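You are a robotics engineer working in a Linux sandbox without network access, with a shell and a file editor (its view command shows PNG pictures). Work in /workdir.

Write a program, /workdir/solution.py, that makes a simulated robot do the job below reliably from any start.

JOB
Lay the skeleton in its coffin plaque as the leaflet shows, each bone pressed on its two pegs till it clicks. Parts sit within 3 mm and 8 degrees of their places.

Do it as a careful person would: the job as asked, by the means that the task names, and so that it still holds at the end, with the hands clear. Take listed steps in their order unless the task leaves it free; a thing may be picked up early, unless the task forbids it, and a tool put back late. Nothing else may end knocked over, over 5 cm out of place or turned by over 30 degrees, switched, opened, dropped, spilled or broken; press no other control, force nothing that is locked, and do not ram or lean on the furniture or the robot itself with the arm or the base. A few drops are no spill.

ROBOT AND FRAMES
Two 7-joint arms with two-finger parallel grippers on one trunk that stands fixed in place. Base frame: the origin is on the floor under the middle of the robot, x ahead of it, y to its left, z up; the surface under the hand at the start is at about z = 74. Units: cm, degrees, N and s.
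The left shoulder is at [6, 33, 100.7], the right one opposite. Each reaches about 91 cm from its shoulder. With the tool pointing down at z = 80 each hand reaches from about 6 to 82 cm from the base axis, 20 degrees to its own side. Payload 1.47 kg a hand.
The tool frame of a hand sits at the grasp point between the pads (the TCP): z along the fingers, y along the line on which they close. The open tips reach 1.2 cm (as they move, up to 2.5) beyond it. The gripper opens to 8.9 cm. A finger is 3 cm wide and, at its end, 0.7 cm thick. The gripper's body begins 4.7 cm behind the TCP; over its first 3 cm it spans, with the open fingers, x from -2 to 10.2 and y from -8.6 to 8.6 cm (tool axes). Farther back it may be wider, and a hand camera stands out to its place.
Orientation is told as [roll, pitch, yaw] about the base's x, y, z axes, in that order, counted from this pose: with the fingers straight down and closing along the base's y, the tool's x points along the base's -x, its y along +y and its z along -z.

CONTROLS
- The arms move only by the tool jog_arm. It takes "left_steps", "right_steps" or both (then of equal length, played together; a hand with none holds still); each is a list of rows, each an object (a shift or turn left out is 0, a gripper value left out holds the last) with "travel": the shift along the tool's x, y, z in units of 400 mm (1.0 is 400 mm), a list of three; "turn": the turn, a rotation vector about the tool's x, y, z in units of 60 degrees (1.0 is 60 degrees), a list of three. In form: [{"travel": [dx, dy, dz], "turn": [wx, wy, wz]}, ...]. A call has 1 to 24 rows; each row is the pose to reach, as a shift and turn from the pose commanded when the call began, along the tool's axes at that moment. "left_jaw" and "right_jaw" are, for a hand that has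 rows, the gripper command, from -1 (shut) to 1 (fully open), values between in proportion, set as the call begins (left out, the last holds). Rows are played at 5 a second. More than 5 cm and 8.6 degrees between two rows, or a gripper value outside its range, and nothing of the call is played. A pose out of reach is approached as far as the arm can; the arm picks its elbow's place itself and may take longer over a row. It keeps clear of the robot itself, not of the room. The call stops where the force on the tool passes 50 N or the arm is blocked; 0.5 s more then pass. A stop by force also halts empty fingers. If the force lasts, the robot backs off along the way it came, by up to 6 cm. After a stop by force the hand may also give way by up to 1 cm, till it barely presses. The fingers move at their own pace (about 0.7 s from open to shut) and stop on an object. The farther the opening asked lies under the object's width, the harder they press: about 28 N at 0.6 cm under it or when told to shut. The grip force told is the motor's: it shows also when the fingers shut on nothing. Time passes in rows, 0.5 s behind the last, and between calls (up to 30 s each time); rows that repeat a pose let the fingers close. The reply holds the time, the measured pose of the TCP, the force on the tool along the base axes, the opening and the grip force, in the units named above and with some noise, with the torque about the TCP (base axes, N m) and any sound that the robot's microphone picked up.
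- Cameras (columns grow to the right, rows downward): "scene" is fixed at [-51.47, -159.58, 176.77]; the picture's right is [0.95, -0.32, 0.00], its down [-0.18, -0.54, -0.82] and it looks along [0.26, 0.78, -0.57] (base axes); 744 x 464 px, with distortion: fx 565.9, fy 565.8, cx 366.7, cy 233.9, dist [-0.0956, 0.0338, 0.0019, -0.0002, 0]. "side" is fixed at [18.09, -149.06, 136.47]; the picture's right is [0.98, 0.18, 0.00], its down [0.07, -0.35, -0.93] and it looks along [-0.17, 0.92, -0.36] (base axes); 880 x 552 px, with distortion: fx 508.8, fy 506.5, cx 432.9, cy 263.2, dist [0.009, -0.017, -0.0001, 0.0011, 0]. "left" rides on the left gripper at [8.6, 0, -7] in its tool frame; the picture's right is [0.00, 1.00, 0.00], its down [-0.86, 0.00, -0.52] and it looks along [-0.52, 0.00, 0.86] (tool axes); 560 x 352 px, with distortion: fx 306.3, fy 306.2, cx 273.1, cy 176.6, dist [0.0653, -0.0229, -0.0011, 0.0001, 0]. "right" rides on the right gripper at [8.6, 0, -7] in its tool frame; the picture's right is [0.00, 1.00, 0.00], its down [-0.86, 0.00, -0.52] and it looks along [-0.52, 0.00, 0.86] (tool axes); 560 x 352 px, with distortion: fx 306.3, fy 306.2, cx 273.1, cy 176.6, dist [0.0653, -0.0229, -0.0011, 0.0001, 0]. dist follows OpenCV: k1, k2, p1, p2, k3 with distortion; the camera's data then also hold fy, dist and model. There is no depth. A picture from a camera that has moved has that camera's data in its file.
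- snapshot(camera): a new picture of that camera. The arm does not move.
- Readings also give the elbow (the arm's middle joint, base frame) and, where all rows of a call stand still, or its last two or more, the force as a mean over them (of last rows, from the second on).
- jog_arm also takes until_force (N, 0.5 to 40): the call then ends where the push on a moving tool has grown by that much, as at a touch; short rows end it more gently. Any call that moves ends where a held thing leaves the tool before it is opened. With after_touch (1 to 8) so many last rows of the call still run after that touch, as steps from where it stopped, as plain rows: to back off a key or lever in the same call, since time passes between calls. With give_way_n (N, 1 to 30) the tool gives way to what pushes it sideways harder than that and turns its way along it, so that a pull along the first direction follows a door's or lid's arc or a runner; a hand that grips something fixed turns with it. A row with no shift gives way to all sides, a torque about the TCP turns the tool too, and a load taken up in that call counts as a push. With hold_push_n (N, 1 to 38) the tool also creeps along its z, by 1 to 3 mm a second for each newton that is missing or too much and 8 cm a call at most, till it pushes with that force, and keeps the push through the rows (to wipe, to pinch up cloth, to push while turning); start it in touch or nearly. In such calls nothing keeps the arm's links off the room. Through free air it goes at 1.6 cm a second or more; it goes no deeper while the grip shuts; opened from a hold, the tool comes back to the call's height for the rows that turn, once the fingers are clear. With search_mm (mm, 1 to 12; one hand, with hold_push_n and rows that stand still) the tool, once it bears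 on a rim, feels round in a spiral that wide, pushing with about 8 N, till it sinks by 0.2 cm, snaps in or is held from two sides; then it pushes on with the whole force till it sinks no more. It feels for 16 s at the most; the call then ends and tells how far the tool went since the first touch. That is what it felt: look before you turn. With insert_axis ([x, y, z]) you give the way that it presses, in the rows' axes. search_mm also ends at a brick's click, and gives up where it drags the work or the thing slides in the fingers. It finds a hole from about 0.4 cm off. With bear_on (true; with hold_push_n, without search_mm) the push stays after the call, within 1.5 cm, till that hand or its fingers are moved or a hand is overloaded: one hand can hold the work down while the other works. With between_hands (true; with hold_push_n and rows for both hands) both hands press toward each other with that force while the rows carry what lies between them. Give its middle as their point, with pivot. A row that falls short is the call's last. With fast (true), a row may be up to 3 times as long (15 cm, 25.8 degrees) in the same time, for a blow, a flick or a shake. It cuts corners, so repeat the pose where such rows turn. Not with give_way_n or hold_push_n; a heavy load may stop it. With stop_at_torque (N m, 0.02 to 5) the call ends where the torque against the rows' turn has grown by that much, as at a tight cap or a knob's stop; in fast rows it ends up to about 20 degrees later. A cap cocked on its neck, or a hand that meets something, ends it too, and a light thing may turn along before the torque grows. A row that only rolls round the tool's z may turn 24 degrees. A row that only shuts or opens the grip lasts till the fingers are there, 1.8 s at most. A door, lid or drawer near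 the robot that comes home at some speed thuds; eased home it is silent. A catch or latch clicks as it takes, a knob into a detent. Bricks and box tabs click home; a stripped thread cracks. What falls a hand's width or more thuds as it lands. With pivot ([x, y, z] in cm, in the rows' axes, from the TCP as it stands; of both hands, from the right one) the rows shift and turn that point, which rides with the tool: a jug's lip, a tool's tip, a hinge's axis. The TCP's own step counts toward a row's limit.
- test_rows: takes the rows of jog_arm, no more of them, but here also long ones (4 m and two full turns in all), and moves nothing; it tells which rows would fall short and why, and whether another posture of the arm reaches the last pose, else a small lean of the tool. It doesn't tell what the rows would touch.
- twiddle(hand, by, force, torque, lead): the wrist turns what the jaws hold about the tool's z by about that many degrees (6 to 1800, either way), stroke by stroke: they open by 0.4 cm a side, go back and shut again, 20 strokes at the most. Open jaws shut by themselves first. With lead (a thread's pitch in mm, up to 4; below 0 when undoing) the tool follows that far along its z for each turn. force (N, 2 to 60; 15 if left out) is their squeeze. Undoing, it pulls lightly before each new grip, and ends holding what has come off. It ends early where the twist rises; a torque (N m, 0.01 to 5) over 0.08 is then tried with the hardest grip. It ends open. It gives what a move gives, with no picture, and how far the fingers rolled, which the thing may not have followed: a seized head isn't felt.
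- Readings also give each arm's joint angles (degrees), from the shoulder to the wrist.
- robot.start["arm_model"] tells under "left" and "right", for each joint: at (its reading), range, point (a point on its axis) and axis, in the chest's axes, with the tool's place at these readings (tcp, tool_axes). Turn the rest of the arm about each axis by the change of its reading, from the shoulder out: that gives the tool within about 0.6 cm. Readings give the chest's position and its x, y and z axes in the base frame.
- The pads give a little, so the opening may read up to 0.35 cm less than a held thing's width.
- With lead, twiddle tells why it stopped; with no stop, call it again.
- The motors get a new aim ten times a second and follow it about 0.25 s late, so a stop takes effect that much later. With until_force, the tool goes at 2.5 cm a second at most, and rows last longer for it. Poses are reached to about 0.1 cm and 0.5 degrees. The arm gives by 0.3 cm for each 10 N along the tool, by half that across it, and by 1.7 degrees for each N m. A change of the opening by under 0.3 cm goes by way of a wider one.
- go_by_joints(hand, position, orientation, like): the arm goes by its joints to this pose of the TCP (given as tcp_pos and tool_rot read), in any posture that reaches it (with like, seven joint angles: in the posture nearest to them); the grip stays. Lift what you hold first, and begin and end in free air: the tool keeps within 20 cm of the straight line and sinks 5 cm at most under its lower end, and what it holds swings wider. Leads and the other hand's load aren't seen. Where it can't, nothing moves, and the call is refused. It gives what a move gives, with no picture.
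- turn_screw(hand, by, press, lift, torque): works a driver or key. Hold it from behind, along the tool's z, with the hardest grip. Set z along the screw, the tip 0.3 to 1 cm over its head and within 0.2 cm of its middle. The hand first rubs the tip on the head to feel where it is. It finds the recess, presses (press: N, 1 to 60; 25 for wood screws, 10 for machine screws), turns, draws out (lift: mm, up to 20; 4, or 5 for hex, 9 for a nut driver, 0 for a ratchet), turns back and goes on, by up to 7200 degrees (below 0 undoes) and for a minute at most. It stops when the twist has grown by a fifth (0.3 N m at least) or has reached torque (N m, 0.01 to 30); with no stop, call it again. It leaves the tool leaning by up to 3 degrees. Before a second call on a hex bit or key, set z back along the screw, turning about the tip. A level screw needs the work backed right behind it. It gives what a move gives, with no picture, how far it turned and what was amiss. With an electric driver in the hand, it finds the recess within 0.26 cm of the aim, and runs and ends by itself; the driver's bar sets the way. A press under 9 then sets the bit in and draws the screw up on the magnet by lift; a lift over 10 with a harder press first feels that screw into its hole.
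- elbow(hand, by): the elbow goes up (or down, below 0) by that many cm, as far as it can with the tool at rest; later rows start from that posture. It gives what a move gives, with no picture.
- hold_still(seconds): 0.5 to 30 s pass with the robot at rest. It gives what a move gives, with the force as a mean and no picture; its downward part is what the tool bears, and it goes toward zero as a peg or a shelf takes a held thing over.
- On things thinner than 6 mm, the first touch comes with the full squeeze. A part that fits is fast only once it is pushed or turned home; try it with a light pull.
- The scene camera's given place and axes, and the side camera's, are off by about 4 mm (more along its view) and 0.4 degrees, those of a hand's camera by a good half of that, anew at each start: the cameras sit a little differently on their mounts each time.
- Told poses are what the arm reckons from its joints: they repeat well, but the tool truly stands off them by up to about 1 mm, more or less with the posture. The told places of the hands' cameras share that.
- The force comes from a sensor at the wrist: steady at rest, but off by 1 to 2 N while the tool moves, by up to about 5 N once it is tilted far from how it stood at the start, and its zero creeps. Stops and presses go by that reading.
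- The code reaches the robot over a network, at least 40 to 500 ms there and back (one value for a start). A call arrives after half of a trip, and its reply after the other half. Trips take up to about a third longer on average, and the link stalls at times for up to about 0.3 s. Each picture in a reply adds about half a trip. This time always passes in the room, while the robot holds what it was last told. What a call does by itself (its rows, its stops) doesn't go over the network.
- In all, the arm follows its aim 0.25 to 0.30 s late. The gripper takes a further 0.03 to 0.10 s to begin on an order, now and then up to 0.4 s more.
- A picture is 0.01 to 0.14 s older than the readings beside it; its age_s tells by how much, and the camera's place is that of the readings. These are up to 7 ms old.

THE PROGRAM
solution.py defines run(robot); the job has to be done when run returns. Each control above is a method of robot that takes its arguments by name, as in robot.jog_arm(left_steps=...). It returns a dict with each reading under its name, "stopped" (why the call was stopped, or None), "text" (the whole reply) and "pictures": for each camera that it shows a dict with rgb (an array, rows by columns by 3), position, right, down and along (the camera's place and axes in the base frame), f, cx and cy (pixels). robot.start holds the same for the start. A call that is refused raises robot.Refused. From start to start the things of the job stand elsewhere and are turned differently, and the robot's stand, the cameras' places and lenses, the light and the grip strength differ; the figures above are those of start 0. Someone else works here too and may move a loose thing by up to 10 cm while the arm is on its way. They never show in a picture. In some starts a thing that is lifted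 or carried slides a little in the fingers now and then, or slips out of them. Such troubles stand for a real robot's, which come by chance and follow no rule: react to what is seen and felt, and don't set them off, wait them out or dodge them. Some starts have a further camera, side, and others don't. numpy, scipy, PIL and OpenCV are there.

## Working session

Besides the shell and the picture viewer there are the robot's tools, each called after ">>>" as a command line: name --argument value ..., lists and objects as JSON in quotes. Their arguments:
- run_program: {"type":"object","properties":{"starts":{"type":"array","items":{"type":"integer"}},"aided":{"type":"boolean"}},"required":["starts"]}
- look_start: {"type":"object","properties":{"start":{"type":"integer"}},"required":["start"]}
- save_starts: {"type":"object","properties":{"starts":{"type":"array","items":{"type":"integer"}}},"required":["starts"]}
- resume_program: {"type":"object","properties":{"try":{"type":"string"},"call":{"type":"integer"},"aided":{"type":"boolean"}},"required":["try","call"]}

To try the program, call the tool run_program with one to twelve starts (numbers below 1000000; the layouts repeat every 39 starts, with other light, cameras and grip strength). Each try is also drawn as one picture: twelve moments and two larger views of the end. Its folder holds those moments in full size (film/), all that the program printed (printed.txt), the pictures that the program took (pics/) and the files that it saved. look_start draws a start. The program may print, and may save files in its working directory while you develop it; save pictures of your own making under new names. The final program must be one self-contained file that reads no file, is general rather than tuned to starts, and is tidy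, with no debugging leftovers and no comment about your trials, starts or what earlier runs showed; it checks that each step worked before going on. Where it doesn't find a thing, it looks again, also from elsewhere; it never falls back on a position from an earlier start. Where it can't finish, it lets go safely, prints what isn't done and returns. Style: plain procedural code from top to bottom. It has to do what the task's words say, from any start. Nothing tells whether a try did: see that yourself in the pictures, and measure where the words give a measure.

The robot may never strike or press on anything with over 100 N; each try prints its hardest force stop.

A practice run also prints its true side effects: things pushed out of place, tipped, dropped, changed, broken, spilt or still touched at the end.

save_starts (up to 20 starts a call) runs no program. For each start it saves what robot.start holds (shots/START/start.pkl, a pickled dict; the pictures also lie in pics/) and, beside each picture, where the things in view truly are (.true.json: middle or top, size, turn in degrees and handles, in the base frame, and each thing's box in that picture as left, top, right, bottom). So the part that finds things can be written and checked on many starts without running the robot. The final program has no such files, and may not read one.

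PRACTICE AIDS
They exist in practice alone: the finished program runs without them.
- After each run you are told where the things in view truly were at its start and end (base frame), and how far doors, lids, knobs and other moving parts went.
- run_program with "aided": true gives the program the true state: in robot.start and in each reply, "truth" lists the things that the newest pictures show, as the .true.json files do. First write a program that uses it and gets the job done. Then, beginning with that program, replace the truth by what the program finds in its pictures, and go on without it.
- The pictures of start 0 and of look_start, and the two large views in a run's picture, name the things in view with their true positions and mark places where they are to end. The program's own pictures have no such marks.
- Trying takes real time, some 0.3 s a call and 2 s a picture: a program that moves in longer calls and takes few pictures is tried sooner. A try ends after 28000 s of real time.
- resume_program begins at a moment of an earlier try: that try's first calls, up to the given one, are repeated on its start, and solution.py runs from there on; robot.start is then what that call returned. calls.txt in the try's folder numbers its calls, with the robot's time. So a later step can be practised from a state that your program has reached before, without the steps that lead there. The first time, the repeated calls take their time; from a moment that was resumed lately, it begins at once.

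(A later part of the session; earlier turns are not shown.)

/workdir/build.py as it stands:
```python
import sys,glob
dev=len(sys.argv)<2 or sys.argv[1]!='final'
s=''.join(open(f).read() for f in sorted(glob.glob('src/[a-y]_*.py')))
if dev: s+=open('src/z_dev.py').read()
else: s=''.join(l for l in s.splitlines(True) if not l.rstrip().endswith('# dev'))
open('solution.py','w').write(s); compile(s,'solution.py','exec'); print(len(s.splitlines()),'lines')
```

```bash
cd /workdir && cat src/d_task.py
```

```text
# ------------------------------------------------------------------- getting to know the table

ALL_PEGS = np.vstack([pegs_of(slot) for slot in SLOTS])


def plaque_for(job, hand):
    """The plaque's frame at the table's height as this arm reckons it."""
    return flat_frame(*job["plaque"][:2, 3], job["table"][hand], yaw_of(job["plaque"]))


def sweep(job, hand, middle, shift=0.0):
    """Pictures of the near, middle and far part of the table on the hand's side."""
    views = []
    for x, lean in ((48, 12), (59, 31), (65, 52)):
        camera = [x + shift / 2, middle + SIDE[hand] * (17 + shift), job["table"][hand] + 30]
        pose = pose_with(hand, CAMERA_IN_TOOL, camera, 3 * shift * SIDE[hand], lean)
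        if travel(job, hand, pose, opening=0):
            views.append(take_picture(job, hand))
    return views


def touch_plaque(job, hand):
    """Feel how high the plaque's face lies, between the rows of pegs for the legs, and so the table."""
    plaque = plaque_for(job, hand)
    spot = place(plaque, [0, -6.0, PLAQUE_THICKNESS])
    for lean in (10, 20, 30, 40):
        for turn in (90, 270):
            pose = pose_with(hand, finger_corner(0), spot, yaw_of(plaque) + turn, lean)
            if can_stand(job, hand, raised(pose, 3)) and travel(job, hand, raised(pose, 3), opening=0):
                glide(job, hand, [raised(pose, 1.3)])
                touched = feel_down(job, hand, raised(pose, -1.2), 3)
                height = place(measured_frame(job, hand), finger_corner(0))[2]
                glide(job, hand, [raised(pose, 4)])
                return height - PLAQUE_THICKNESS if touched else None
    return None


def calibrate(job, hand, views):
    """Find the error of the camera's mount, and the table's height, from the pegs and from one touch."""
    centre = place(plaque_for(job, hand), [0, -1.5, PLAQUE_THICKNESS])
    views = views + [look_at(job, hand, centre, 20, turn, leans)
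                     for turn, leans in ((-55, (12, 25, 35, 45)), (55, (12, 25, 35, 45)), (0, (35, 45, 55)))]
    sightings = []
    for view in filter(None, views):
        plaque = plaque_for(job, hand)
        numbers, seen = find_pegs(view, plaque, ALL_PEGS, 1.2)
        if len(numbers) >= 8:
            job["plaque"], errors = fit_plaque(plaque, ALL_PEGS[numbers], seen, np.ones(len(numbers)))
            pixels = project(view, place(nudged(plaque, [0, 0, PEG_MIDDLE, 0, 0, 0]), seen))
            sightings.append((view, ALL_PEGS[numbers][errors < 0.3], pixels[errors < 0.3]))
    if len(sightings) < 3:
        return False
    felt = touch_plaque(job, hand)
    if felt is None:
        return False

    def misfit(unknown):
        mount, pegs = unknown[:6], flat_frame(unknown[6], unknown[7], unknown[8] + PEG_MIDDLE, unknown[9])
        errors = [(project(view, place(pegs, which), nudged(view["told"], mount)) - pixels).ravel()
                  for view, which, pixels in sightings]
        return np.concatenate(errors + [mount / [0.3, 0.3, 0.3, 0.3, 0.3, 0.3], [(unknown[8] - felt) / 0.03]])

    fit = least_squares(misfit, [*np.zeros(6), *job["plaque"][:2, 3], felt, yaw_of(job["plaque"])], loss="soft_l1")
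    log("calibrate", hand, [len(s[1]) for s in sightings], fit.x, "felt", felt, "res", np.median(np.abs(fit.fun)), np.percentile(np.abs(fit.fun), 90))  # dev
    if np.percentile(np.abs(fit.fun), 90) > 2.0 or np.abs(fit.x[:6]).max() > 1.5:
        return False
    job["mount"][hand], job["table"][hand] = fit.x[:6], felt
    job["plaque"] = flat_frame(*fit.x[6:])
    for view, _, _ in sightings:
        view["frame"] = nudged(view["told"], job["mount"][hand])
    return True


def locate_plaque(job, hand):
    """Find the plaque anew from above."""
    for distance, turn in ((34, 0), (42, 25), (42, -25)):
        view = look_at(job, hand, job["plaque"][:3, 3], distance, turn)
        plaque = find_plaque([view], job["table"][hand]) if view else None
        if plaque is not None:
            job["plaque"] = plaque
            return True
    return False


def on_leaflet(job, point):
    column, row = np.clip(np.round((point[:2] - MAP_LOW) / MAP_STEP), 0, (MAP_HIGH - MAP_LOW) / MAP_STEP).astype(int)
    return job["leaflets"][row, column] > 4


def note_bones(job, hand, view, centre=None, radius=None):
    """Bring the list of loose bones up to date with a picture, or with its part round the centre."""
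    low, high = (MAP_LOW, MAP_HIGH) if centre is None else (centre[:2] - radius, centre[:2] + radius)
    found = []
    for bone in find_bones(view, low, high, job["table"][hand] + BONE_THICKNESS):
        middle = bone["frame"][:3, 3]
        bone["pixel"] = pixel_size(view, middle)
        if not on_leaflet(job, middle) and outside_plaque(place(np.linalg.inv(job["plaque"]), middle)) > 0.5:
            found.append(bone)
    for bone in found:
        same = [old for old in job["bones"] if covers(old, bone["frame"][:3, 3], 0.5)]
        if centre is not None or all(old["likeness"] < bone["likeness"] for old in same):
            job["bones"] = [old for old in job["bones"] if not any(old is one for one in same)] + [bone]
    return found


def forget(job, bone):
    job["bones"] = [other for other in job["bones"] if other is not bone]


def survey(job):
    """Ready both arms and their cameras, and find the plaque, the leaflets and the bones."""
    start = [prepare(job["now"]["pictures"][hand], job["mount"][hand]) for hand in SIDE]
    for hand in SIDE:
        here = measured_pose(job, hand)
        glide(job, hand, [np.array([*rest_pose(hand)[:3] + [4, 0, 2], *here[3:]])])
        if not take_posture(job, hand, rest_pose(hand)):
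            return False
    table = job["table"]["left"]
    job["plaque"] = find_plaque(start, table)
    middle = 0.0 if job["plaque"] is None else np.clip(job["plaque"][1, 3], -10, 15)
    views = {hand: sweep(job, hand, middle) for hand in SIDE}
    job["plaque"] = find_plaque(views["left"] + views["right"], table)
    if job["plaque"] is None:
        views = {hand: views[hand] + sweep(job, hand, middle, 8) for hand in SIDE}
        job["plaque"] = find_plaque(views["left"][3:] + views["right"][3:], table)
    if job["plaque"] is None:
        return False
    paper = map_leaflets(start + views["left"] + views["right"], table, job["plaque"])
    job["leaflets"] = ndimage.maximum_filter(paper, 5)
    dev_survey(job, paper, start + views["left"] + views["right"])  # dev
    for hand in ("right", "left"):
        if not (calibrate(job, hand, views[hand])
                or any(locate_plaque(job, hand) and calibrate(job, hand, []) for _ in range(3))):
            return False
        for view in views[hand]:
            view["frame"] = nudged(view["told"], job["mount"][hand])
            note_bones(job, hand, view)
    log("bones", [(b["kind"], round(b["likeness"], 2)) for b in job["bones"]])  # dev
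    return True


def candidates(job, kind):
    """The loose bones of a kind, no more than are still to be laid."""
    wanted = sum(slot[0] == kind for slot in SLOTS) - sum(slot[0] == kind for slot in job["seated"])
    bones = sorted((bone for bone in job["bones"] if bone["kind"] == kind), key=lambda bone: -bone["likeness"])
    return [bone for bone in bones[:wanted] if bone["likeness"] > min(bones[0]["likeness"] - 0.1, 0.85)]


def search(job, kind, round_number):
    """Look over the whole table again, from other places each time, until a bone of the kind is seen."""
    shift = (0, 7, -7, 12)[round_number % 4]
    for hand in sorted(SIDE, key=lambda one: one != job["working"]):
        for view in sweep(job, hand, np.clip(job["plaque"][1, 3], -10, 15), shift):
            note_bones(job, hand, view)
        if candidates(job, kind):
            return


# ------------------------------------------------------------------------------ choosing a grip

TIP_CLEARANCE = 0.25
CARRY_HEIGHT = 3.2
LOOK_BACK = 4.5


def width_across(kind, turn):
    return BONES[kind]["size"][1 if 45 < turn % 180 < 135 else 0]


def grip_pose(job, hand, kind, frame, turn, lean):
    """The pose that grips the bone with this top face; at turn 0 the camera faces the bone's head end."""
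    span = min(3.0, 0.85 / np.tan(np.radians(lean)))
    if 45 < turn % 180 < 135:
        corner = -0.35 * span
    elif BONES[kind]["reversible"]:
        corner = BONES[kind]["waist"] - 0.2
    else:
        corner = BONES[kind]["waist"] * np.cos(np.radians(turn)) - 0.25 * span
    azimuth = yaw_of(frame) + 90 + turn
    point = frame[:3, 3] + corner * heading(azimuth) + [0, 0, TIP_CLEARANCE - BONE_THICKNESS]
    return pose_with(hand, finger_corner(width_across(kind, turn)), point, azimuth, lean)


def finger_room(job, bone, pose, opening):
    """How far the opened fingers stay from the plaque and from the other bones."""
    tip = finger_corner(opening)[2]
    outline = [(x, side * (opening / 2 + y), z) for side in (-1, 1) for y in (0, 0.45, 0.9)
               for x in np.linspace(-1.5, 1.5, 6) for z in (tip, tip - 1.0)]
    points = place(tool_frame(pose), outline)
    points = points[points[:, 2] < points[:, 2].min() + 1.4]
    near = [other for other in job["bones"] if other is not bone and other["likeness"] > 0.78
            and np.linalg.norm(other["frame"][:2, 3] - pose[:2]) < 10]
    return min([outside_plaque(place(np.linalg.inv(job["plaque"]), points)).min() - 0.45]
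               + [distance_from(other, points).min() for other in near])


def picking_cost(job, hand, bone, turn, lean):
    """How awkward it is to pick the bone up in that way, or None if it can't be done."""
    pose = grip_pose(job, hand, bone["kind"], bone["frame"], turn, lean)
    if not (can_stand(job, hand, pose) and can_stand(job, hand, raised(pose, CARRY_HEIGHT))):
        return None
    room = finger_room(job, bone, pose, width_across(bone["kind"], turn) + 0.8)
    if room < 0.1:
        return None
    return (abs(lean - 10) + 0.2 * max(abs(pose[3] - outward(hand, pose)) - 100, 0) + 3 * (hand != job["working"])
            + 20 * max(0.5 - room, 0) + 8 * job["setbacks"].count((bone["kind"], hand, turn)))


def slot_frame(job, hand, slot):
    """The top face of the bone when it sits in its slot."""
    return nudged(plaque_for(job, hand), [*slot[1], PLAQUE_THICKNESS + BONE_THICKNESS, 0, 0, 0])


def hover(pose):
    """Beside a pose on the plaque, from where the camera sees both the held bone and its pegs."""
    return raised(pose, CARRY_HEIGHT - PLAQUE_THICKNESS, LOOK_BACK)


def direct_plans(job, bone, slots):
    """All ways to take a bone straight to one of the slots."""
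    kind = bone["kind"]
    plans = []
    for hand in SIDE:
        for turn in (0, 180):
            for lean in (6, 10, 14, 18, 22, 26, 30):
                cost = picking_cost(job, hand, bone, turn, lean)
                for slot in slots if cost is not None else []:
                    for end in (0, 180) if BONES[kind]["reversible"] else (turn,):
                        pose = grip_pose(job, hand, kind, slot_frame(job, hand, slot), end, lean)
                        if all(can_stand(job, hand, one) for one in (pose, raised(pose, 2), hover(pose))):
                            awkward = 0.4 * max(abs(pose[3] - outward(hand, pose)) - 80, 0) \
                                + 0.1 * np.linalg.norm(pose[:2] - bone["frame"][:2, 3])
                            plans.append(dict(bone=bone, hand=hand, turn=turn, lean=lean, slot=slot,
                                              cost=cost + awkward + max(lean - 18, 0), flip=end - turn))
    return plans


def free_spots(job, bone):
    """Bare places among the kit's parts, the roomiest and best reached by both arms first."""
    others = [other for other in job["bones"] if other is not bone]
    spots = place(flat_frame(0, 0, 0, 0), grid((34, -30), (66, 40), 2.0).reshape(-1, 2))
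    room = np.min([outside_plaque(place(np.linalg.inv(job["plaque"]), spots)) - 0.5]
                  + [distance_from(other, spots) for other in others], axis=0)
    inside = np.array([cv2.pointPolygonTest(job["work area"], tuple(spot[:2]), True) for spot in spots])
    cost = 6 * np.maximum(6.5 - room, 0) + 0.25 * np.linalg.norm(spots[:, :2] - [46, 0], axis=1) + 3 * np.maximum(2 - inside, 0)
    return [spots[index] for index in np.argsort(cost) if room[index] > 3.8 and inside[index] > -3]


def staging_plans(job, bone, slots):
    """Ways to move a bone to a spot, and turn it there, from which it can go straight to a slot."""
    picks = [(picking_cost(job, hand, bone, turn + skew, lean), hand, turn, skew, lean) for hand in SIDE
             for turn in (0, 90, 180, 270) for skew in (0, -20, 20) for lean in (6, 10, 16, 22, 28, 34, 40, 46, 52)]
    picks = sorted((cost + 6 * (turn % 180 > 0) + abs(skew), hand, turn + skew, lean)
                   for cost, hand, turn, skew, lean in picks if cost is not None)
    plans = []
    for spot in free_spots(job, bone)[:60:4] if picks else []:
        for swing in (0, -50, 50, -90, 90):
            staged = dict(bone, frame=flat_frame(*spot[:2], bone["frame"][2, 3], yaw_of(job["plaque"]) + swing))
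            onward = direct_plans(dict(job, bones=[other for other in job["bones"] if other is not bone]), staged, slots)
            for cost, hand, turn, lean in picks[:12] if onward else []:
                pose = grip_pose(job, hand, bone["kind"], staged["frame"], turn, lean)
                if can_stand(job, hand, pose) and can_stand(job, hand, raised(pose, CARRY_HEIGHT)):
                    total = 12 + cost + min(plan["cost"] for plan in onward) + 0.3 * max(abs(pose[3] - outward(hand, pose)) - 80, 0)
                    plans.append(dict(bone=bone, hand=hand, turn=turn, lean=lean, slot=None, staged=staged["frame"], cost=total))
        if plans:
            break
    return plans


def choose_plan(job, bones, slots):
    plans = [plan for bone in bones for plan in direct_plans(job, bone, slots)]
    if not plans or min(plan["cost"] for plan in plans) > 30:
        plans += [plan for bone in bones for plan in staging_plans(job, bone, slots)]
    return min(plans, key=lambda plan: plan["cost"], default=None)


# ---------------------------------------------------------------------------- handling one bone


def look_closely(job, plan):
    """Check from just above that the bone is still there. Gives the bone as now seen, or None."""
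    hand, bone = plan["hand"], plan["bone"]
    pose = grip_pose(job, hand, bone["kind"], bone["frame"], plan["turn"], plan["lean"])
    options = [raised(pose, height, back) for height, back in ((5, 3), (4, 1.5), (CARRY_HEIGHT, 0))]
    above = next(option for option in options if option is options[-1] or can_stand(job, hand, option))
    if not travel(job, hand, above, opening=width_across(bone["kind"], plan["turn"]) + 1.2):
        return None
    forget(job, bone)
    middle = bone["frame"][:3, 3]
    seen = note_bones(job, hand, take_picture(job, hand), middle, 8)
    for one in seen:
        turned = wrap(yaw_of(one["frame"]) - yaw_of(bone["frame"]))
        if BONES[one["kind"]]["reversible"] and abs(turned) > 90:
            one["frame"], turned = nudged(one["frame"], [0, 0, 0, 0, 0, 180]), wrap(turned + 180)
        if one["kind"] == bone["kind"] and np.linalg.norm(one["frame"][:2, 3] - middle[:2]) < 1.5 and abs(turned) < 12:
            log("close look", one["kind"], one["likeness"], one["frame"][:2, 3], yaw_of(one["frame"]), "was", middle[:2])  # dev
            return one
    log("close look: not there", bone["kind"], middle, [(b["kind"], b["likeness"]) for b in seen])  # dev
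    if not any(one["kind"] == bone["kind"] for one in seen):
        look_around(job, hand, middle)
    return None


def look_around(job, hand, point):
    view = look_at(job, hand, np.array([*point[:2], job["table"][hand]]), 28)
    if view:
        note_bones(job, hand, view, point, 18)


def is_holding(job, hand):
    return opening_of(job, hand) > 0.7


def fit_held(view, kind, frame):
    frame, likeness = fit_bone(view, kind, frame)
    return fit_bone(view, kind, frame, margin=-0.08)[0], likeness


def pick(job, plan, bone):
    """Grip the bone and lift it. Gives its top face in the tool's frame, or None."""
    hand, kind = plan["hand"], bone["kind"]
    width = width_across(kind, plan["turn"])
    pose = grip_pose(job, hand, kind, bone["frame"], plan["turn"], plan["lean"])
    opening = width + (1.2 if finger_room(job, bone, pose, width + 1.2) > 0.3 else 0.7)
    glide(job, hand, [raised(pose, 2.0), raised(pose, 1.3)], opening=opening)
    settle(job, hand, raised(pose, 1.3), 0.12)
    touched = feel_down(job, hand, raised(pose, -1.0), 3)
    table = place(measured_frame(job, hand), finger_corner(opening_of(job, hand)))[2]
    log("touch", touched, table)  # dev
    if not touched or abs(table - job["table"][hand]) > 0.35:
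        glide(job, hand, [raised(pose, CARRY_HEIGHT)])
        return None
    pose[2] += table + BONE_THICKNESS - bone["frame"][2, 3]
    glide(job, hand, [pose])
    set_fingers(job, hand, 0)
    forget(job, bone)
    held = None
    if is_holding(job, hand):
        tool = measured_frame(job, hand)
        middle = place(np.linalg.inv(tool), [*bone["frame"][:2, 3], table + BONE_THICKNESS]) * [1, 0, 1]
        guess = flat_frame(*place(tool, middle), measured_pose(job, hand)[3] - 90 - 90 * round(plan["turn"] / 90))
        view = take_picture(job, hand)
        frame, likeness = fit_held(view, kind, guess)
        dev_held("gripped", job, hand, view, kind, guess, frame, likeness)  # dev
        if likeness > 0.5 or plan["slot"] is None:
            held = np.linalg.inv(tool) @ (frame if likeness > 0.5 else guess)
    if held is None:
        set_fingers(job, hand, opening)
    glide(job, hand, [raised(pose, CARRY_HEIGHT)])
    if held is None:
        look_around(job, hand, pose)
    return held


def pose_for(hand, held, frame):
    """The pose that brings the held bone's top face to the frame, as nearly as the hand can lean."""
    nearest = pose_of(hand, frame @ np.linalg.inv(held))
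    return pose_with(hand, held[:3, 3], frame[:3, 3], *nearest[3:])


def set_down(job, hand, kind, held, frame):
    """Lay the held bone on the table with its top face at the frame."""
    pose = pose_for(hand, held, frame)
    if travel(job, hand, raised(pose, CARRY_HEIGHT)) and is_holding(job, hand):
        glide(job, hand, [raised(pose, 1.5)])
        feel_down(job, hand, raised(pose, -0.8), 3)
        set_fingers(job, hand, opening_of(job, hand) + 1.0)
        glide(job, hand, [raised(pose, CARRY_HEIGHT)])
        job["bones"].append(dict(kind=kind, frame=frame, likeness=0.9))


def track_plaque(job, hand, view, slot):
    """Correct the plaque's place by the bare pegs, above all the slot's two. False if these aren't seen."""
    pegs = np.vstack([pegs_of(slot)] + [pegs_of(other) for other in SLOTS if other != slot and other not in job["seated"]])
    plaque = plaque_for(job, hand)
    numbers, seen = find_pegs(view, plaque, pegs, 0.6)
    if not {0, 1} <= set(numbers):
        log("pegs not seen", numbers)  # dev
        return False
    weights = 1 / (1 + np.linalg.norm(pegs[numbers] - slot[1], axis=1) / 4)
    plaque, errors = fit_plaque(plaque, pegs[numbers], seen, weights)
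    log("pegs", len(numbers), errors[:2], np.median(errors), plaque[:2, 3], yaw_of(plaque))  # dev
    if errors[:2].max() > 0.15 or np.median(errors) > 0.12:
        return False
    job["plaque"] = plaque
    return True


def seat(job, plan, held):
    """Press the held bone on its pegs. True once it has clicked home."""
    hand, slot, kind = plan["hand"], plan["slot"], plan["bone"]["kind"]
    flip = [0, 0, 0, 0, 0, plan["flip"]]
    for attempt in range(4):
        pose = pose_for(hand, held, nudged(slot_frame(job, hand, slot), flip))
        if not travel(job, hand, hover(pose)) or not is_holding(job, hand):
            log("LOST", job["now"]["text"])  # dev
            return False
        view = take_picture(job, hand)
        tool = measured_frame(job, hand)
        frame, likeness = fit_held(view, kind, tool @ held)
        dev_held("hover", job, hand, view, kind, tool @ held, frame, likeness)  # dev
        held = np.linalg.inv(tool) @ frame
        if not track_plaque(job, hand, view, slot):
            locate_plaque(job, hand)
            continue
        pose = pose_for(hand, held, nudged(slot_frame(job, hand, slot), flip))
        glide(job, hand, [raised(pose, 1.8), raised(pose, 1.25)])
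        settle(job, hand, raised(pose, 1.25), 0.05)
        job["heard"] = ""
        feel_down(job, hand, raised(pose, -0.6), 8)
        log("pressed", measured_pose(job, hand) - pose, job["now"][hand + "_force"], job["heard"], opening_of(job, hand))  # dev
        if "snap" in job["heard"]:
            set_fingers(job, hand, opening_of(job, hand) + 0.8)
            glide(job, hand, [raised(pose, 2.5)])
            return True
        glide(job, hand, [raised(pose, 2.0)])
    spots = free_spots(job, None)
    set_down(job, hand, kind, held, flat_frame(*spots[0][:2], job["table"][hand] + BONE_THICKNESS, yaw_of(job["plaque"]) + plan["flip"]))
    return False


def lay_bone(job, kind, slots):
    """Lay one bone of the kind in one of the slots. True if it sits there."""
    searches = 0
    for _ in range(12):
        plan = choose_plan(job, candidates(job, kind), slots)
        if plan is None:
            if searches == 4:
                return False
            search(job, kind, searches)
            searches += 1
            continue
        log("PLAN", kind, {k: v for k, v in plan.items() if k not in ("bone", "staged")}, plan["bone"]["frame"][:2, 3], "t", job["now"]["time"])  # dev
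        bone = look_closely(job, plan)
        held = pick(job, plan, bone) if bone else None
        if held is None:
            continue
        if plan["slot"] is None:
            set_down(job, plan["hand"], kind, held, plan["staged"])
        elif seat(job, plan, held):
            job["seated"].append(plan["slot"])
            return True
        if not is_holding(job, plan["hand"]):
            look_around(job, plan["hand"], measured_pose(job, plan["hand"]))
    return False


def run(robot):
    job = {"robot": robot, "now": robot.start, "heard": "", "working": None,
           "mount": {hand: np.zeros(6) for hand in SIDE}, "table": {hand: 74.0 for hand in SIDE},
           "leaflets": np.zeros(grid(MAP_LOW, MAP_HIGH, MAP_STEP).shape[:2]),
           "plaque": None, "bones": [], "seated": [], "setbacks": []}
    job["robot"] = dev_wrap(robot, job)  # dev
    if survey(job):
        parts = [bone["frame"][:2, 3] for bone in job["bones"] if bone["likeness"] > 0.85]
        job["work area"] = cv2.convexHull(np.vstack(parts + [place(job["plaque"], PURPLE_FACE)[:, :2]]).astype(np.float32))
        for kind, places in STEPS:
            for _ in places:
                lay_bone(job, kind, [slot for slot in SLOTS if slot[0] == kind and slot not in job["seated"]])
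    if job["working"]:
        park(job, job["working"])
    missing = [slot[0] for slot in SLOTS if slot not in job["seated"]]
    print("Not laid: " + ", ".join(missing) if missing else "All fifteen bones have clicked on their pegs.")
```

```bash
cd /workdir && python3 build.py
```

```text
1168 lines
```

>>> run_program --starts '[0]' --aided true

```text
start 0: the program ran to its end; ended at 853 s after 456 calls; force stops 0; side effects: none; picture: runs/008_start0/film.png
truly, at the start (base frame, cm): coffin plaque middle [67.9, 9.9, 75.0], turned -89.0 degrees; flat skeleton ribcage middle [65.1, -4.2, 74.5], turned 156.0 degrees; flat skeleton skull middle [64.1, -13.5, 74.5], turned -173.0 degrees; flat skeleton pelvis middle [81.6, -17.5, 74.5], turned 89.0 degrees; thigh bone middle [49.5, 15.8, 74.5], turned 135.0 degrees; thigh bone middle [59.4, -21.7, 74.5], turned 151.0 degrees; shin bone middle [49.9, 21.4, 74.5], turned 92.0 degrees; shin bone middle [57.3, -9.3, 74.5], turned 97.0 degrees; flat skeleton foot middle [69.9, 25.6, 74.5], turned -150.0 degrees; flat skeleton foot middle [59.6, 26.9, 74.5], turned -7.0 degrees; upper arm bone middle [57.9, 31.5, 74.5], turned 100.0 degrees; upper arm bone middle [48.6, -0.5, 74.5], turned 108.0 degrees; forearm bone middle [76.9, 38.5, 74.5], turned -150.0 degrees; forearm bone middle [73.6, -14.1, 74.5], turned 110.0 degrees; flat skeleton hand middle [64.5, 27.2, 74.5], turned -72.0 degrees; flat skeleton hand middle [66.9, -22.7, 74.5], turned 48.0 degrees
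truly, at the end (base frame, cm): coffin plaque middle [68.0, 9.9, 75.0], turned -90.0 degrees; flat skeleton ribcage middle [73.5, 10.0, 75.8], turned -90.0 degrees; flat skeleton skull middle [78.6, 10.0, 75.8], turned -90.0 degrees; flat skeleton pelvis middle [69.3, 9.9, 75.8], turned -90.0 degrees; thigh bone middle [65.2, 11.8, 75.8], turned 90.0 degrees; thigh bone middle [65.2, 8.0, 75.8], turned 90.0 degrees; shin bone middle [60.3, 11.8, 75.8], turned 90.0 degrees; shin bone middle [60.3, 8.0, 75.8], turned 90.0 degrees; flat skeleton foot middle [56.5, 8.0, 75.8], turned -90.0 degrees; flat skeleton foot middle [56.5, 11.8, 75.8], turned -90.0 degrees; upper arm bone middle [73.7, 15.3, 75.8], turned 90.0 degrees; upper arm bone middle [73.7, 4.7, 75.8], turned 90.0 degrees; forearm bone middle [70.0, 15.2, 75.8], turned -89.0 degrees; forearm bone middle [70.0, 4.6, 75.8], turned 90.0 degrees; flat skeleton hand middle [66.6, 15.2, 75.8], turned -90.0 degrees; flat skeleton hand middle [66.7, 4.6, 75.8], turned -89.0 degrees
All fifteen bones have clicked on their pegs.
```

```bash
cd /workdir && cut -c1-260 runs/008_start0/log.txt
```

```text
#27 calibrate right [25,22,22,29,27] [-0.13, -0.08, -0.17, 0.0, 0.1, -0.18, 67.88, 10.0, 74.07, -88.99] felt 73.99 res 0.18 0.51
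#38 calibrate left [25,22,30,25,23] [0.09, -0.08, -0.35, -0.1, 0.05, 0.05, 67.83, 9.88, 74.06, -89.14] felt 73.95 res 0.26 0.65
#38 bones [[thigh,0.96],[hand,0.95],[ribcage,0.95],[skull,0.93],[shin,0.91],[upper arm,0.90],[forearm,0.95],[pelvis,0.95],[thigh,0.98],[shin,0.98],[hand,0.97],[foot,0.96],[foot,0.93],[upper arm,0.90],[forearm,0.96]]
#38 PLAN ribcage hand=left turn=0 lean=10 slot=[ribcage,[0,5.50]] cost=1.67 flip=0 [65.03, -4.17] t 87.20
#40 close look ribcage 0.91 [64.99, -4.32] 156.06 was [65.03, -4.17]
#48 touch False 77.10
#49 PLAN ribcage hand=left turn=0 lean=10 slot=[ribcage,[0,5.50]] cost=1.69 flip=0 [64.99, -4.32] t 119.40
#50 travel short left 0 [65.95, -2.15, 81.71, -113.94, 10.0] True [65.55, -2.47, 80.55, -113.46, 10.3] None [175.60,-84.70,-93.10,56.90,-75.00,85.20,-61.50]
#51 travel short left 1 [65.95, -2.15, 81.71, -113.94, 10.0] True [65.8, -2.03, 81.09, -112.97, 9.8] None [175.60,-84.10,-93.10,56.60,-74.90,85.80,-61.20]
#55 close look ribcage 0.92 [65.04, -4.26] 156.10 was [64.99, -4.32]
#57 touch True 74.00
#60 gripped ribcage like 0.88 moved [-0.02, -0.08] 0.19 outline [-0.0, -0.0] -0.01 free [0.0, 0.1, 0.16] -0.60 0.92 w 4.79 true [[0.04,-0.02,0.05,-1,1]]
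#63 hover ribcage like 0.83 moved [-0.15, 0.07] 0.06 outline [-0.0, -0.0] 0.03 free [-0.0, 0.05, 0.08] -0.79 0.85 w 4.79 true [[-0.05,0.03,-0.07,0,0]]
#63 pegs 13 [0.03, 0.02] 0.08 [67.9, 9.89] -89.09
#69 pressed [0.02, 0.12, 0.04, -0.36, 0.1] [-0.50,0.20,0.90] snap 4.79
#71 PLAN skull hand=left turn=0 lean=18 slot=[skull,[0,10.60]] cost=10.78 flip=0 [64.05, -13.48] t 163.10
#73 close look skull 0.94 [64.02, -13.5] -172.66 was [64.05, -13.48]
#76 touch True 74.00
#79 gripped skull like 0.85 moved [-0.03, -0.01] 0.04 outline [-0.0, 0.0] -0.02 free [0.0, 0.02, 0.01] -1.36 0.86 w 4.22 true [[-0.00,-0.01,0.05,0,0]]
#82 hover skull like 0.63 moved [0.04, -0.04] 0.02 outline [-0.01, -0.01] 0.22 free [-0.01, 0.16, 0.27] -0.51 0.66 w 4.22 true [[0.05,0.03,0.00,0,0]]
#82 pegs 8 [0.03, 0.03] 0.10 [67.91, 9.9] -89.14
#85 pressed [-0.05, -0.05, 0.09, -0.13, -0.1] [-0.60,-0.90,0.90] snap 4.22
#87 PLAN pelvis hand=right turn=180 lean=22 slot=None cost=28.83 [81.66, -17.44] t 192.40
#90 close look pelvis 0.90 [81.51, -17.46] 89.49 was [81.66, -17.44]
#93 touch True 74.03
#96 gripped pelvis like 0.82 moved [0.03, -0.0] -0.06 outline [0.0, 0.0] -0.10 free [-0.0, 0.05, -0.11] -0.91 0.83 w 5.40 true [[0.08,-0.08,0.02,1,0]]
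#102 PLAN pelvis hand=left turn=0 lean=10 slot=[pelvis,[0,1.29]] cost=4.83 flip=0 [56.0, -2.0] t 224.50
#105 close look pelvis 0.94 [55.92, -1.96] -179.24 was [56.0, -2.0]
#107 touch True 73.98
#110 gripped pelvis like 0.84 moved [-0.05, -0.04] -0.22 outline [-0.0, 0.0] -0.07 free [-0.0, -0.03, -0.05] -2.72 0.86 w 5.40 true [[0.03,-0.08,0.07,0,0]]
#113 hover pelvis like 0.71 moved [0.05, 0.03] 0.13 outline [-0.0, -0.0] -0.03 free [-0.0, -0.01, -0.05] -4.35 0.72 w 5.40 true [[0.08,-0.01,0.04,0,0]]
#113 pegs 17 [0.02, 0.01] 0.05 [67.87, 9.86] -89.32
#115 pressed [-0.01, -0.01, 0.04, -0.05, 0.2] [-0.50,-0.20,1.00] snap 5.40
#117 PLAN thigh hand=left turn=180 lean=10 slot=[thigh,[-1.90,-2.80]] cost=1.58 flip=-180 [49.42, 15.66] t 253.60
#119 close look thigh 0.95 [49.44, 15.75] 135.08 was [49.42, 15.66]
#121 touch True 73.99
#124 gripped thigh like 0.62 moved [-0.02, -0.03] -0.04 outline [0.0, -0.0] 0.07 free [-0.0, -0.24, 0.34] -0.94 0.64 w 1.37 true [[0.05,0.03,0.06,0,0]]
#127 hover thigh like 0.66 moved [0.07, 0.01] 0.20 outline [-0.0, 0.0] -0.02 free [-0.0, -0.05, 0.07] 0.63 0.67 w 1.37 true [[0.13,0.02,0.05,0,1]]
#127 pegs 13 [0.02, 0.0] 0.05 [67.9, 9.89] -89.25
#131 pressed [-0.03, 0.02, 0.01, 0.15, -0.3] [-0.60,0.10,0.80] snap 1.37
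#146 PLAN thigh hand=right turn=180 lean=10 slot=[thigh,[1.90,-2.80]] cost=3.01 flip=-180 [59.43, -21.65] t 309.10
#148 close look thigh 0.91 [59.37, -21.66] 151.36 was [59.43, -21.65]
#150 touch True 74.06
#156 PLAN thigh hand=right turn=180 lean=10 slot=[thigh,[1.90,-2.80]] cost=2.43 flip=-180 [67.69, -16.19] t 339.20
#158 close look thigh 0.90 [67.65, -16.25] 148.77 was [67.69, -16.19]
#160 touch True 74.04
#163 gripped thigh like 0.67 moved [0.08, -0.01] 0.12 outline [0.0, 0.0] -0.21 free [-0.0, 0.14, -0.21] 1.19 0.68 w 1.37 true [[0.09,-0.08,0.01,0,0]]
#166 hover thigh like 0.44 moved [-0.06, 0.07] 0.02 outline [-0.0, -0.02] 0.28 free [-0.0, -0.15, 0.21] 0.27 0.45 w 1.37 true [[0.03,-0.01,-0.03,0,1]]
#166 pegs 10 [0.01, 0.01] 0.04 [67.91, 9.97] -89.18
#168 pressed [0.04, -0.03, 0.06, -0.11, -0.1] [0.80,0.70,1.20] snap 1.37
#170 PLAN shin hand=right turn=180 lean=10 slot=[shin,[-1.90,-7.70]] cost=1.38 flip=-180 [49.69, 21.3] t 368.60
#172 close look shin 0.85 [49.78, 21.53] 92.39 was [49.69, 21.3]
#174 touch True 74.03
#177 gripped shin like 0.81 moved [0.03, -0.02] -0.90 outline [0.01, 0.0] 0.01 free [-0.0, 0.24, -0.4] 4.25 0.83 w 1.82 true [[0.10,-0.08,0.02,0,0]]
#180 hover shin like 0.53 moved [-0.01, 0.01] -0.13 outline [0.01, 0.0] -0.08 free [0.01, -0.08, 0.13] 2.94 0.55 w 1.82 true [[0.13,-0.10,0.03,-1,0]]
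#180 pegs 7 [0.01, 0.04] 0.03 [67.84, 9.92] -89.13
#184 pressed [-0.0, 0.03, 0.04, -0.17, 0.2] [0.10,0.00,1.30] snap 1.82
#186 PLAN shin hand=right turn=180 lean=10 slot=[shin,[1.90,-7.70]] cost=1.73 flip=-180 [57.25, -9.27] t 394.80
#188 close look shin 0.89 [57.23, -9.26] 97.34 was [57.25, -9.27]
#190 touch True 74.05
#193 gripped shin like 0.75 moved [0.09, -0.0] 0.39 outline [-0.0, 0.0] -0.10 free [-0.0, 0.25, -0.39] 3.65 0.77 w 1.82 true [[0.07,-0.03,0.00,0,0]]
#196 hover shin like 0.40 moved [-0.04, 0.01] 0.24 outline [0.01, 0.01] -0.19 free [0.0, -0.14, 0.23] 3.29 0.45 w 1.82 true [[0.13,-0.09,-0.04,0,0]]
#196 pegs 5 [0.01, 0.04] 0.04 [67.82, 9.96] -89.12
#200 pressed [0.03, -0.01, 0.07, -0.07, 0.2] [0.30,-0.30,0.60] snap 1.82
#202 PLAN foot hand=left turn=0 lean=10 slot=[foot,[-1.90,-11.50]] cost=4.57 flip=0 [59.5, 26.9] t 421.80
#205 close look foot 0.93 [59.62, 26.87] -7.11 was [59.5, 26.9]
#207 touch True 74.00
#210 gripped foot like 0.71 moved [-0.03, 0.03] 0.69 outline [0.01, 0.02] -0.44 free [-0.0, -0.07, -0.14] -0.44 0.71 w 2.01 true [[0.03,0.10,0.05,0,0]]
#213 hover foot like 0.54 moved [0.01, 0.01] -0.18 outline [-0.01, -0.01] 0.52 free [0.0, 0.22, 0.34] -8.71 0.62 w 2.01 true [[0.11,-0.00,0.06,0,0]]
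#213 pegs 4 [0.01, 0.02] 0.03 [67.89, 9.92] -89.17
#216 pressed [-0.04, 0.02, 0.04, -0.06, 0.2] [-0.90,-0.70,1.00] snap 2.01
#218 PLAN foot hand=left turn=0 lean=10 slot=[foot,[1.90,-11.50]] cost=2.26 flip=0 [69.79, 25.57] t 452.70
#220 close look foot 0.96 [69.88, 25.62] -149.95 was [69.79, 25.57]
#222 touch True 73.99
#225 gripped foot like 0.60 moved [-0.02, -0.01] -0.19 outline [-0.0, 0.02] 0.30 free [-0.01, -0.05, -0.12] -0.61 0.60 w 2.01 true [[0.08,-0.05,0.06,0,0]]
#228 hover foot like 0.25 moved [0.13, -0.03] 0.44 outline [-0.11, 0.09] -5.84 free [0.02, 0.97, 1.48] -3.75 0.47 w 2.01 true [[0.06,-0.03,-0.02,0,1]]
#228 pegs 2 [0.01, 0.01] 0.01 [67.9, 9.92] -89.17
#234 pressed [-0.06, -0.07, 0.03, -0.01, 0.0] [-1.50,-2.00,0.30] snap 2.01
#236 PLAN upper arm hand=left turn=180 lean=10 slot=[upper arm,[-5.30,5.70]] cost=2.22 flip=-180 [57.87, 31.49] t 481.80
#238 close look upper arm 0.93 [57.84, 31.49] 100.36 was [57.87, 31.49]
#240 touch True 73.99
#243 gripped upper arm like 0.65 moved [0.02, 0.11] 0.01 outline [0.0, 0.0] -0.05 free [0.01, 0.35, -0.55] 7.02 0.69 w 1.82 true [[0.09,0.01,0.06,0,1]]
#246 hover upper arm like 0.57 moved [-0.08, 0.07] -0.07 outline [0.0, 0.0] 0.05 free [0.0, 0.14, -0.25] 5.16 0.60 w 1.82 true [[0.08,0.01,0.00,0,1]]
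#246 pegs 9 [0.03, 0.03] 0.11 [67.87, 9.9] -89.37
#249 pressed [0.01, -0.09, 0.05, -0.08, 0.0] [-4.60,0.30,2.10] snap 1.82
#251 PLAN upper arm hand=left turn=180 lean=10 slot=[upper arm,[5.30,5.70]] cost=2.51 flip=-180 [48.59, -0.41] t 507.20
#253 close look upper arm 0.91 [48.56, -0.49] 108.56 was [48.59, -0.41]
#255 touch True 73.99
#258 gripped upper arm like 0.83 moved [0.01, -0.0] -0.09 outline [-0.0, -0.01] 0.04 free [-0.0, 0.1, -0.18] 3.84 0.85 w 1.82 true [[0.03,0.02,0.06,0,0]]
#261 hover upper arm like 0.46 moved [-0.04, 0.01] -0.26 outline [-0.0, 0.02] 0.28 free [-0.0, -0.16, 0.16] 4.43 0.51 w 1.82 true [[0.02,-0.00,0.04,1,0]]
#261 pegs 7 [0.02, 0.02] 0.15 [67.93, 9.91] -89.43
#265 hover upper arm like 0.47 moved [0.05, 0.01] 0.24 outline [0.0, 0.03] -0.25 free [0.0, -0.14, 0.15] 4.29 0.53 w 1.82 true [[0.03,-0.04,0.10,0,0]]
#265 pegs 7 [0.03, 0.03] 0.15 [67.93, 9.91] -89.30
#269 hover upper arm like 0.47 moved [-0.03, -0.01] 0.17 outline [0.0, 0.03] -0.24 free [-0.0, -0.14, 0.14] 4.46 0.52 w 1.82 true [[0.02,-0.02,0.04,0,0]]
#269 pegs 7 [0.03, 0.02] 0.14 [67.94, 9.89] -89.35
#273 hover upper arm like 0.44 moved [-0.0, 0.05] -0.40 outline [0.0, 0.04] -0.69 free [0.0, -0.11, 0.09] 5.42 0.49 w 1.82 true [[0.15,0.02,0.11,0,0]]
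#273 pegs 7 [0.03, 0.02] 0.14 [67.92, 9.9] -89.35
#280 PLAN upper arm hand=left turn=180 lean=10 slot=[upper arm,[5.30,5.70]] cost=2.24 flip=-180 [52.0, -2.0] t 554.10
#282 close look upper arm 0.91 [51.97, -2.03] 91.56 was [52.0, -2.0]
#284 touch True 73.99
#287 gripped upper arm like 0.85 moved [-0.01, 0.07] -0.34 outline [0.0, -0.01] -0.00 free [0.0, 0.05, -0.09] 2.66 0.86 w 1.86 true [[0.10,-0.07,0.06,0,1]]
#290 hover upper arm like 0.47 moved [0.03, -0.04] 0.02 outline [0.0, 0.03] -0.14 free [0.0, -0.05, 0.02] 4.51 0.50 w 1.86 true [[0.06,0.03,0.00,0,0]]
#290 pegs 7 [0.03, 0.02] 0.15 [67.94, 9.91] -89.34
#294 hover upper arm like 0.50 moved [-0.17, 0.04] 0.21 outline [0.0, 0.01] -0.04 free [0.0, -0.07, 0.04] 3.68 0.53 w 1.86 true [[-0.04,0.00,-0.12,0,0]]
#294 pegs 7 [0.03, 0.02] 0.20 [67.92, 9.87] -89.24
#298 hover upper arm like 0.46 moved [0.17, -0.05] 0.13 outline [0.01, 0.03] -0.70 free [0.0, 0.03, -0.11] 5.80 0.50 w 1.86 true [[0.06,-0.02,0.06,-1,0]]
#298 pegs 7 [0.03, 0.02] 0.14 [67.95, 9.92] -89.41
#302 hover upper arm like 0.46 moved [-0.02, 0.05] -0.08 outline [0.0, 0.03] -0.20 free [0.0, -0.01, -0.06] 6.05 0.50 w 1.86 true [[0.04,0.03,0.05,0,1]]
#302 pegs 7 [0.02, 0.02] 0.16 [67.92, 9.89] -89.36
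#309 PLAN upper arm hand=left turn=180 lean=10 slot=[upper arm,[5.30,5.70]] cost=2.24 flip=-180 [52.0, -2.0] t 602.90
#311 close look upper arm 0.90 [52.06, -2.04] 90.54 was [52.0, -2.0]
#313 touch True 74.01
#316 gripped upper arm like 0.84 moved [0.02, 0.04] 0.18 outline [0.0, -0.0] -0.00 free [0.0, 0.06, -0.11] 2.22 0.84 w 1.86 true [[0.08,-0.04,0.04,0,0]]
#319 hover upper arm like 0.45 moved [-0.07, 0.04] -0.18 outline [0.0, 0.03] 0.26 free [0.0, -0.08, 0.05] 5.24 0.50 w 1.86 true [[0.12,0.03,0.03,0,0]]
#319 pegs 7 [0.02, 0.02] 0.16 [67.91, 9.9] -89.41
#323 hover upper arm like 0.46 moved [0.11, -0.05] 0.05 outline [0.0, 0.03] -0.16 free [0.0, -0.07, 0.03] 5.02 0.51 w 1.82 true [[0.08,0.02,-0.01,1,1]]
#323 pegs 7 [0.03, 0.01] 0.15 [67.93, 9.94] -89.40
#327 hover upper arm like 0.49 moved [-0.05, 0.11] -0.09 outline [0.0, 0.01] -0.06 free [0.0, 0.04, -0.14] 6.03 0.53 w 1.82 true [[0.07,-0.03,-0.02,0,0]]
#327 pegs 7 [0.03, 0.01] 0.15 [67.9, 9.92] -89.32
#331 hover upper arm like 0.48 moved [0.01, -0.16] 0.16 outline [0.0, 0.01] -0.10 free [0.0, -0.02, -0.04] 5.08 0.52 w 1.82 true [[0.03,0.03,0.00,0,1]]
#331 pegs 7 [0.03, 0.02] 0.14 [67.93, 9.91] -89.31
#338 PLAN upper arm hand=left turn=180 lean=10 slot=[upper arm,[5.30,5.70]] cost=2.24 flip=-180 [52.0, -2.0] t 650.80
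#340 close look upper arm 0.91 [51.97, -2.03] 91.33 was [52.0, -2.0]
#342 touch True 73.99
#345 gripped upper arm like 0.85 moved [-0.01, -0.0] -0.09 outline [0.0, -0.0] -0.01 free [0.0, 0.01, -0.03] 1.75 0.85 w 1.86 true [[0.03,-0.00,0.06,0,1]]
#348 hover upper arm like 0.48 moved [0.0, -0.05] 0.01 outline [0.0, 0.02] -0.22 free [0.0, -0.15, 0.16] 3.89 0.52 w 1.86 true [[0.05,0.01,0.04,0,1]]
#348 pegs 7 [0.02, 0.02] 0.14 [67.95, 9.89] -89.36
#352 hover upper arm like 0.50 moved [0.04, -0.05] 0.11 outline [0.0, -0.02] -0.42 free [0.0, 0.05, -0.15] 3.52 0.52 w 1.86 true [[-0.10,0.03,-0.21,0,1]]
#352 pegs 7 [0.02, 0.03] 0.16 [67.93, 9.88] -89.30
#356 hover upper arm like 0.50 moved [0.06, 0.1] -0.10 outline [0.0, -0.0] -0.07 free [0.0, -0.05, 0.02] 3.29 0.53 w 1.86 true [[-0.05,-0.00,-0.16,0,1]]
#356 pegs 7 [0.02, 0.02] 0.17 [67.93, 9.89] -89.44
#360 hover upper arm like 0.47 moved [-0.21, 0.01] 0.13 outline [0.0, 0.04] 0.35 free [-0.0, -0.1, 0.07] 6.17 0.53 w 1.86 true [[0.17,0.03,0.13,0,0]]
#360 pegs 7 [0.02, 0.01] 0.15 [67.93, 9.91] -89.41
#367 PLAN upper arm hand=left turn=180 lean=10 slot=[upper arm,[5.30,5.70]] cost=2.24 flip=-180 [52.0, -2.0] t 694.40
#369 close look upper arm 0.90 [52.03, -1.82] 91.57 was [52.0, -2.0]
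#371 touch True 74.01
#374 gripped upper arm like 0.83 moved [0.03, 0.04] -0.10 outline [-0.0, -0.01] -0.08 free [0.0, 0.09, -0.16] 2.39 0.84 w 1.82 true [[0.11,-0.09,0.04,0,0]]
#377 hover upper arm like 0.49 moved [-0.06, 0.04] -0.03 outline [0.0, 0.02] -0.12 free [0.0, 0.08, -0.16] 5.40 0.52 w 1.82 true [[0.09,-0.02,0.06,0,1]]
#377 pegs 7 [0.03, 0.02] 0.13 [67.91, 9.89] -89.34
#381 hover upper arm like 0.48 moved [0.07, -0.12] 0.15 outline [0.0, -0.01] -0.69 free [0.01, 0.08, -0.18] 3.62 0.50 w 1.82 true [[-0.08,-0.05,-0.21,-1,0]]
#381 pegs 7 [0.02, 0.02] 0.18 [67.95, 9.91] -89.39
#385 hover upper arm like 0.48 moved [-0.12, 0.1] 0.05 outline [0.0, 0.02] -0.25 free [0.01, 0.02, -0.09] 5.69 0.52 w 1.82 true [[0.13,0.06,0.07,0,0]]
#385 pegs 7 [0.02, 0.02] 0.11 [67.93, 9.9] -89.35
#389 pressed [-0.05, -0.11, 0.05, 0.01, -0.2] [-0.90,-0.70,1.00] snap 1.82
#391 PLAN forearm hand=left turn=180 lean=10 slot=[forearm,[-5.30,2.00]] cost=2.44 flip=-180 [76.8, 38.53] t 730.10
#393 close look forearm 0.93 [76.93, 38.48] 29.58 was [76.8, 38.53]
#396 touch True 73.99
#399 gripped forearm like 0.61 moved [0.01, 0.01] 0.24 outline [-0.0, -0.0] 0.05 free [0.01, 0.43, -0.65] 7.95 0.64 w 1.82 true [[-0.02,0.02,0.06,0,0]]
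#402 hover forearm like 0.54 moved [-0.01, -0.01] -0.34 outline [0.0, 0.01] -0.17 free [0.0, 0.05, -0.09] 3.61 0.56 w 1.82 true [[0.11,0.05,0.06,0,1]]
#402 pegs 8 [0.02, 0.01] 0.09 [67.96, 9.89] -89.61
#404 pressed [-0.03, -0.01, 0.03, 0.24, -0.2] [-0.90,0.10,1.60] snap 1.82
#406 PLAN forearm hand=right turn=180 lean=10 slot=[forearm,[5.30,2.00]] cost=4.90 flip=-180 [73.58, -14.02] t 757.80
#409 close look forearm 0.89 [73.55, -14.01] 110.54 was [73.58, -14.02]
#411 touch True 74.03
#414 gripped forearm like 0.63 moved [0.08, 0.02] -0.14 outline [0.01, -0.0] -0.14 free [-0.01, 0.25, -0.38] 6.11 0.65 w 1.86 true [[0.14,-0.07,0.02,0,0]]
#417 hover forearm like 0.06 moved [0.02, -0.01] 0.50 outline [0.01, 0.05] 1.72 free [0.01, -0.64, 0.93] 7.55 0.25 w 1.86 true [[0.08,-0.07,-0.13,0,0]]
#417 pegs 6 [0.01, 0.02] 0.05 [67.9, 10.01] -89.43
#424 pressed [-0.0, 0.05, 0.06, -0.08, 0.0] [0.20,-0.40,0.90] snap 1.86
#426 PLAN hand hand=right turn=0 lean=10 slot=[hand,[5.30,-1.35]] cost=8.45 flip=0 [66.95, -22.6] t 793.20
#428 close look hand 0.91 [66.94, -22.64] 47.85 was [66.95, -22.6]
#430 touch True 74.05
#433 gripped hand like 0.67 moved [-0.02, -0.02] 0.15 outline [0.0, -0.01] -0.15 free [-0.0, -0.2, -0.3] -2.53 0.69 w 2.20 true [[-0.03,-0.01,0.00,0,0]]
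#436 hover hand like 0.13 moved [-0.1, -0.13] -0.22 outline [0.02, 0.22] -0.77 free [-0.01, 0.55, 0.83] -18.01 0.28 w 2.20 true [[0.15,-0.08,-0.02,0,0]]
#436 pegs 4 [0.01, 0.01] 0.05 [67.88, 10.02] -89.49
#438 pressed [-0.02, 0.06, 0.05, 0.19, -0.1] [0.20,-0.50,1.00] snap 2.20
#440 PLAN hand hand=left turn=0 lean=10 slot=[hand,[-5.30,-1.35]] cost=4.20 flip=0 [64.45, 27.16] t 820.90
#443 close look hand 0.95 [64.39, 27.17] -72.33 was [64.45, 27.16]
#445 touch True 74.00
#448 gripped hand like 0.52 moved [0.02, 0.03] -0.16 outline [-0.01, 0.0] 0.40 free [-0.01, -0.22, -0.38] -7.83 0.56 w 2.20 true [[0.08,0.02,0.05,0,0]]
#451 hover hand like 0.50 moved [-0.08, -0.04] 0.16 outline [-0.0, 0.01] 0.14 free [0.0, 0.07, 0.07] -4.71 0.52 w 2.20 true [[0.11,0.01,-0.03,-1,0]]
#451 pegs 2 [0.01, 0.0] 0.01 [67.96, 9.96] -89.48
#453 pressed [-0.01, 0.02, 0.04, 0.0, -0.0] [-0.70,0.00,1.40] snap 2.20
```

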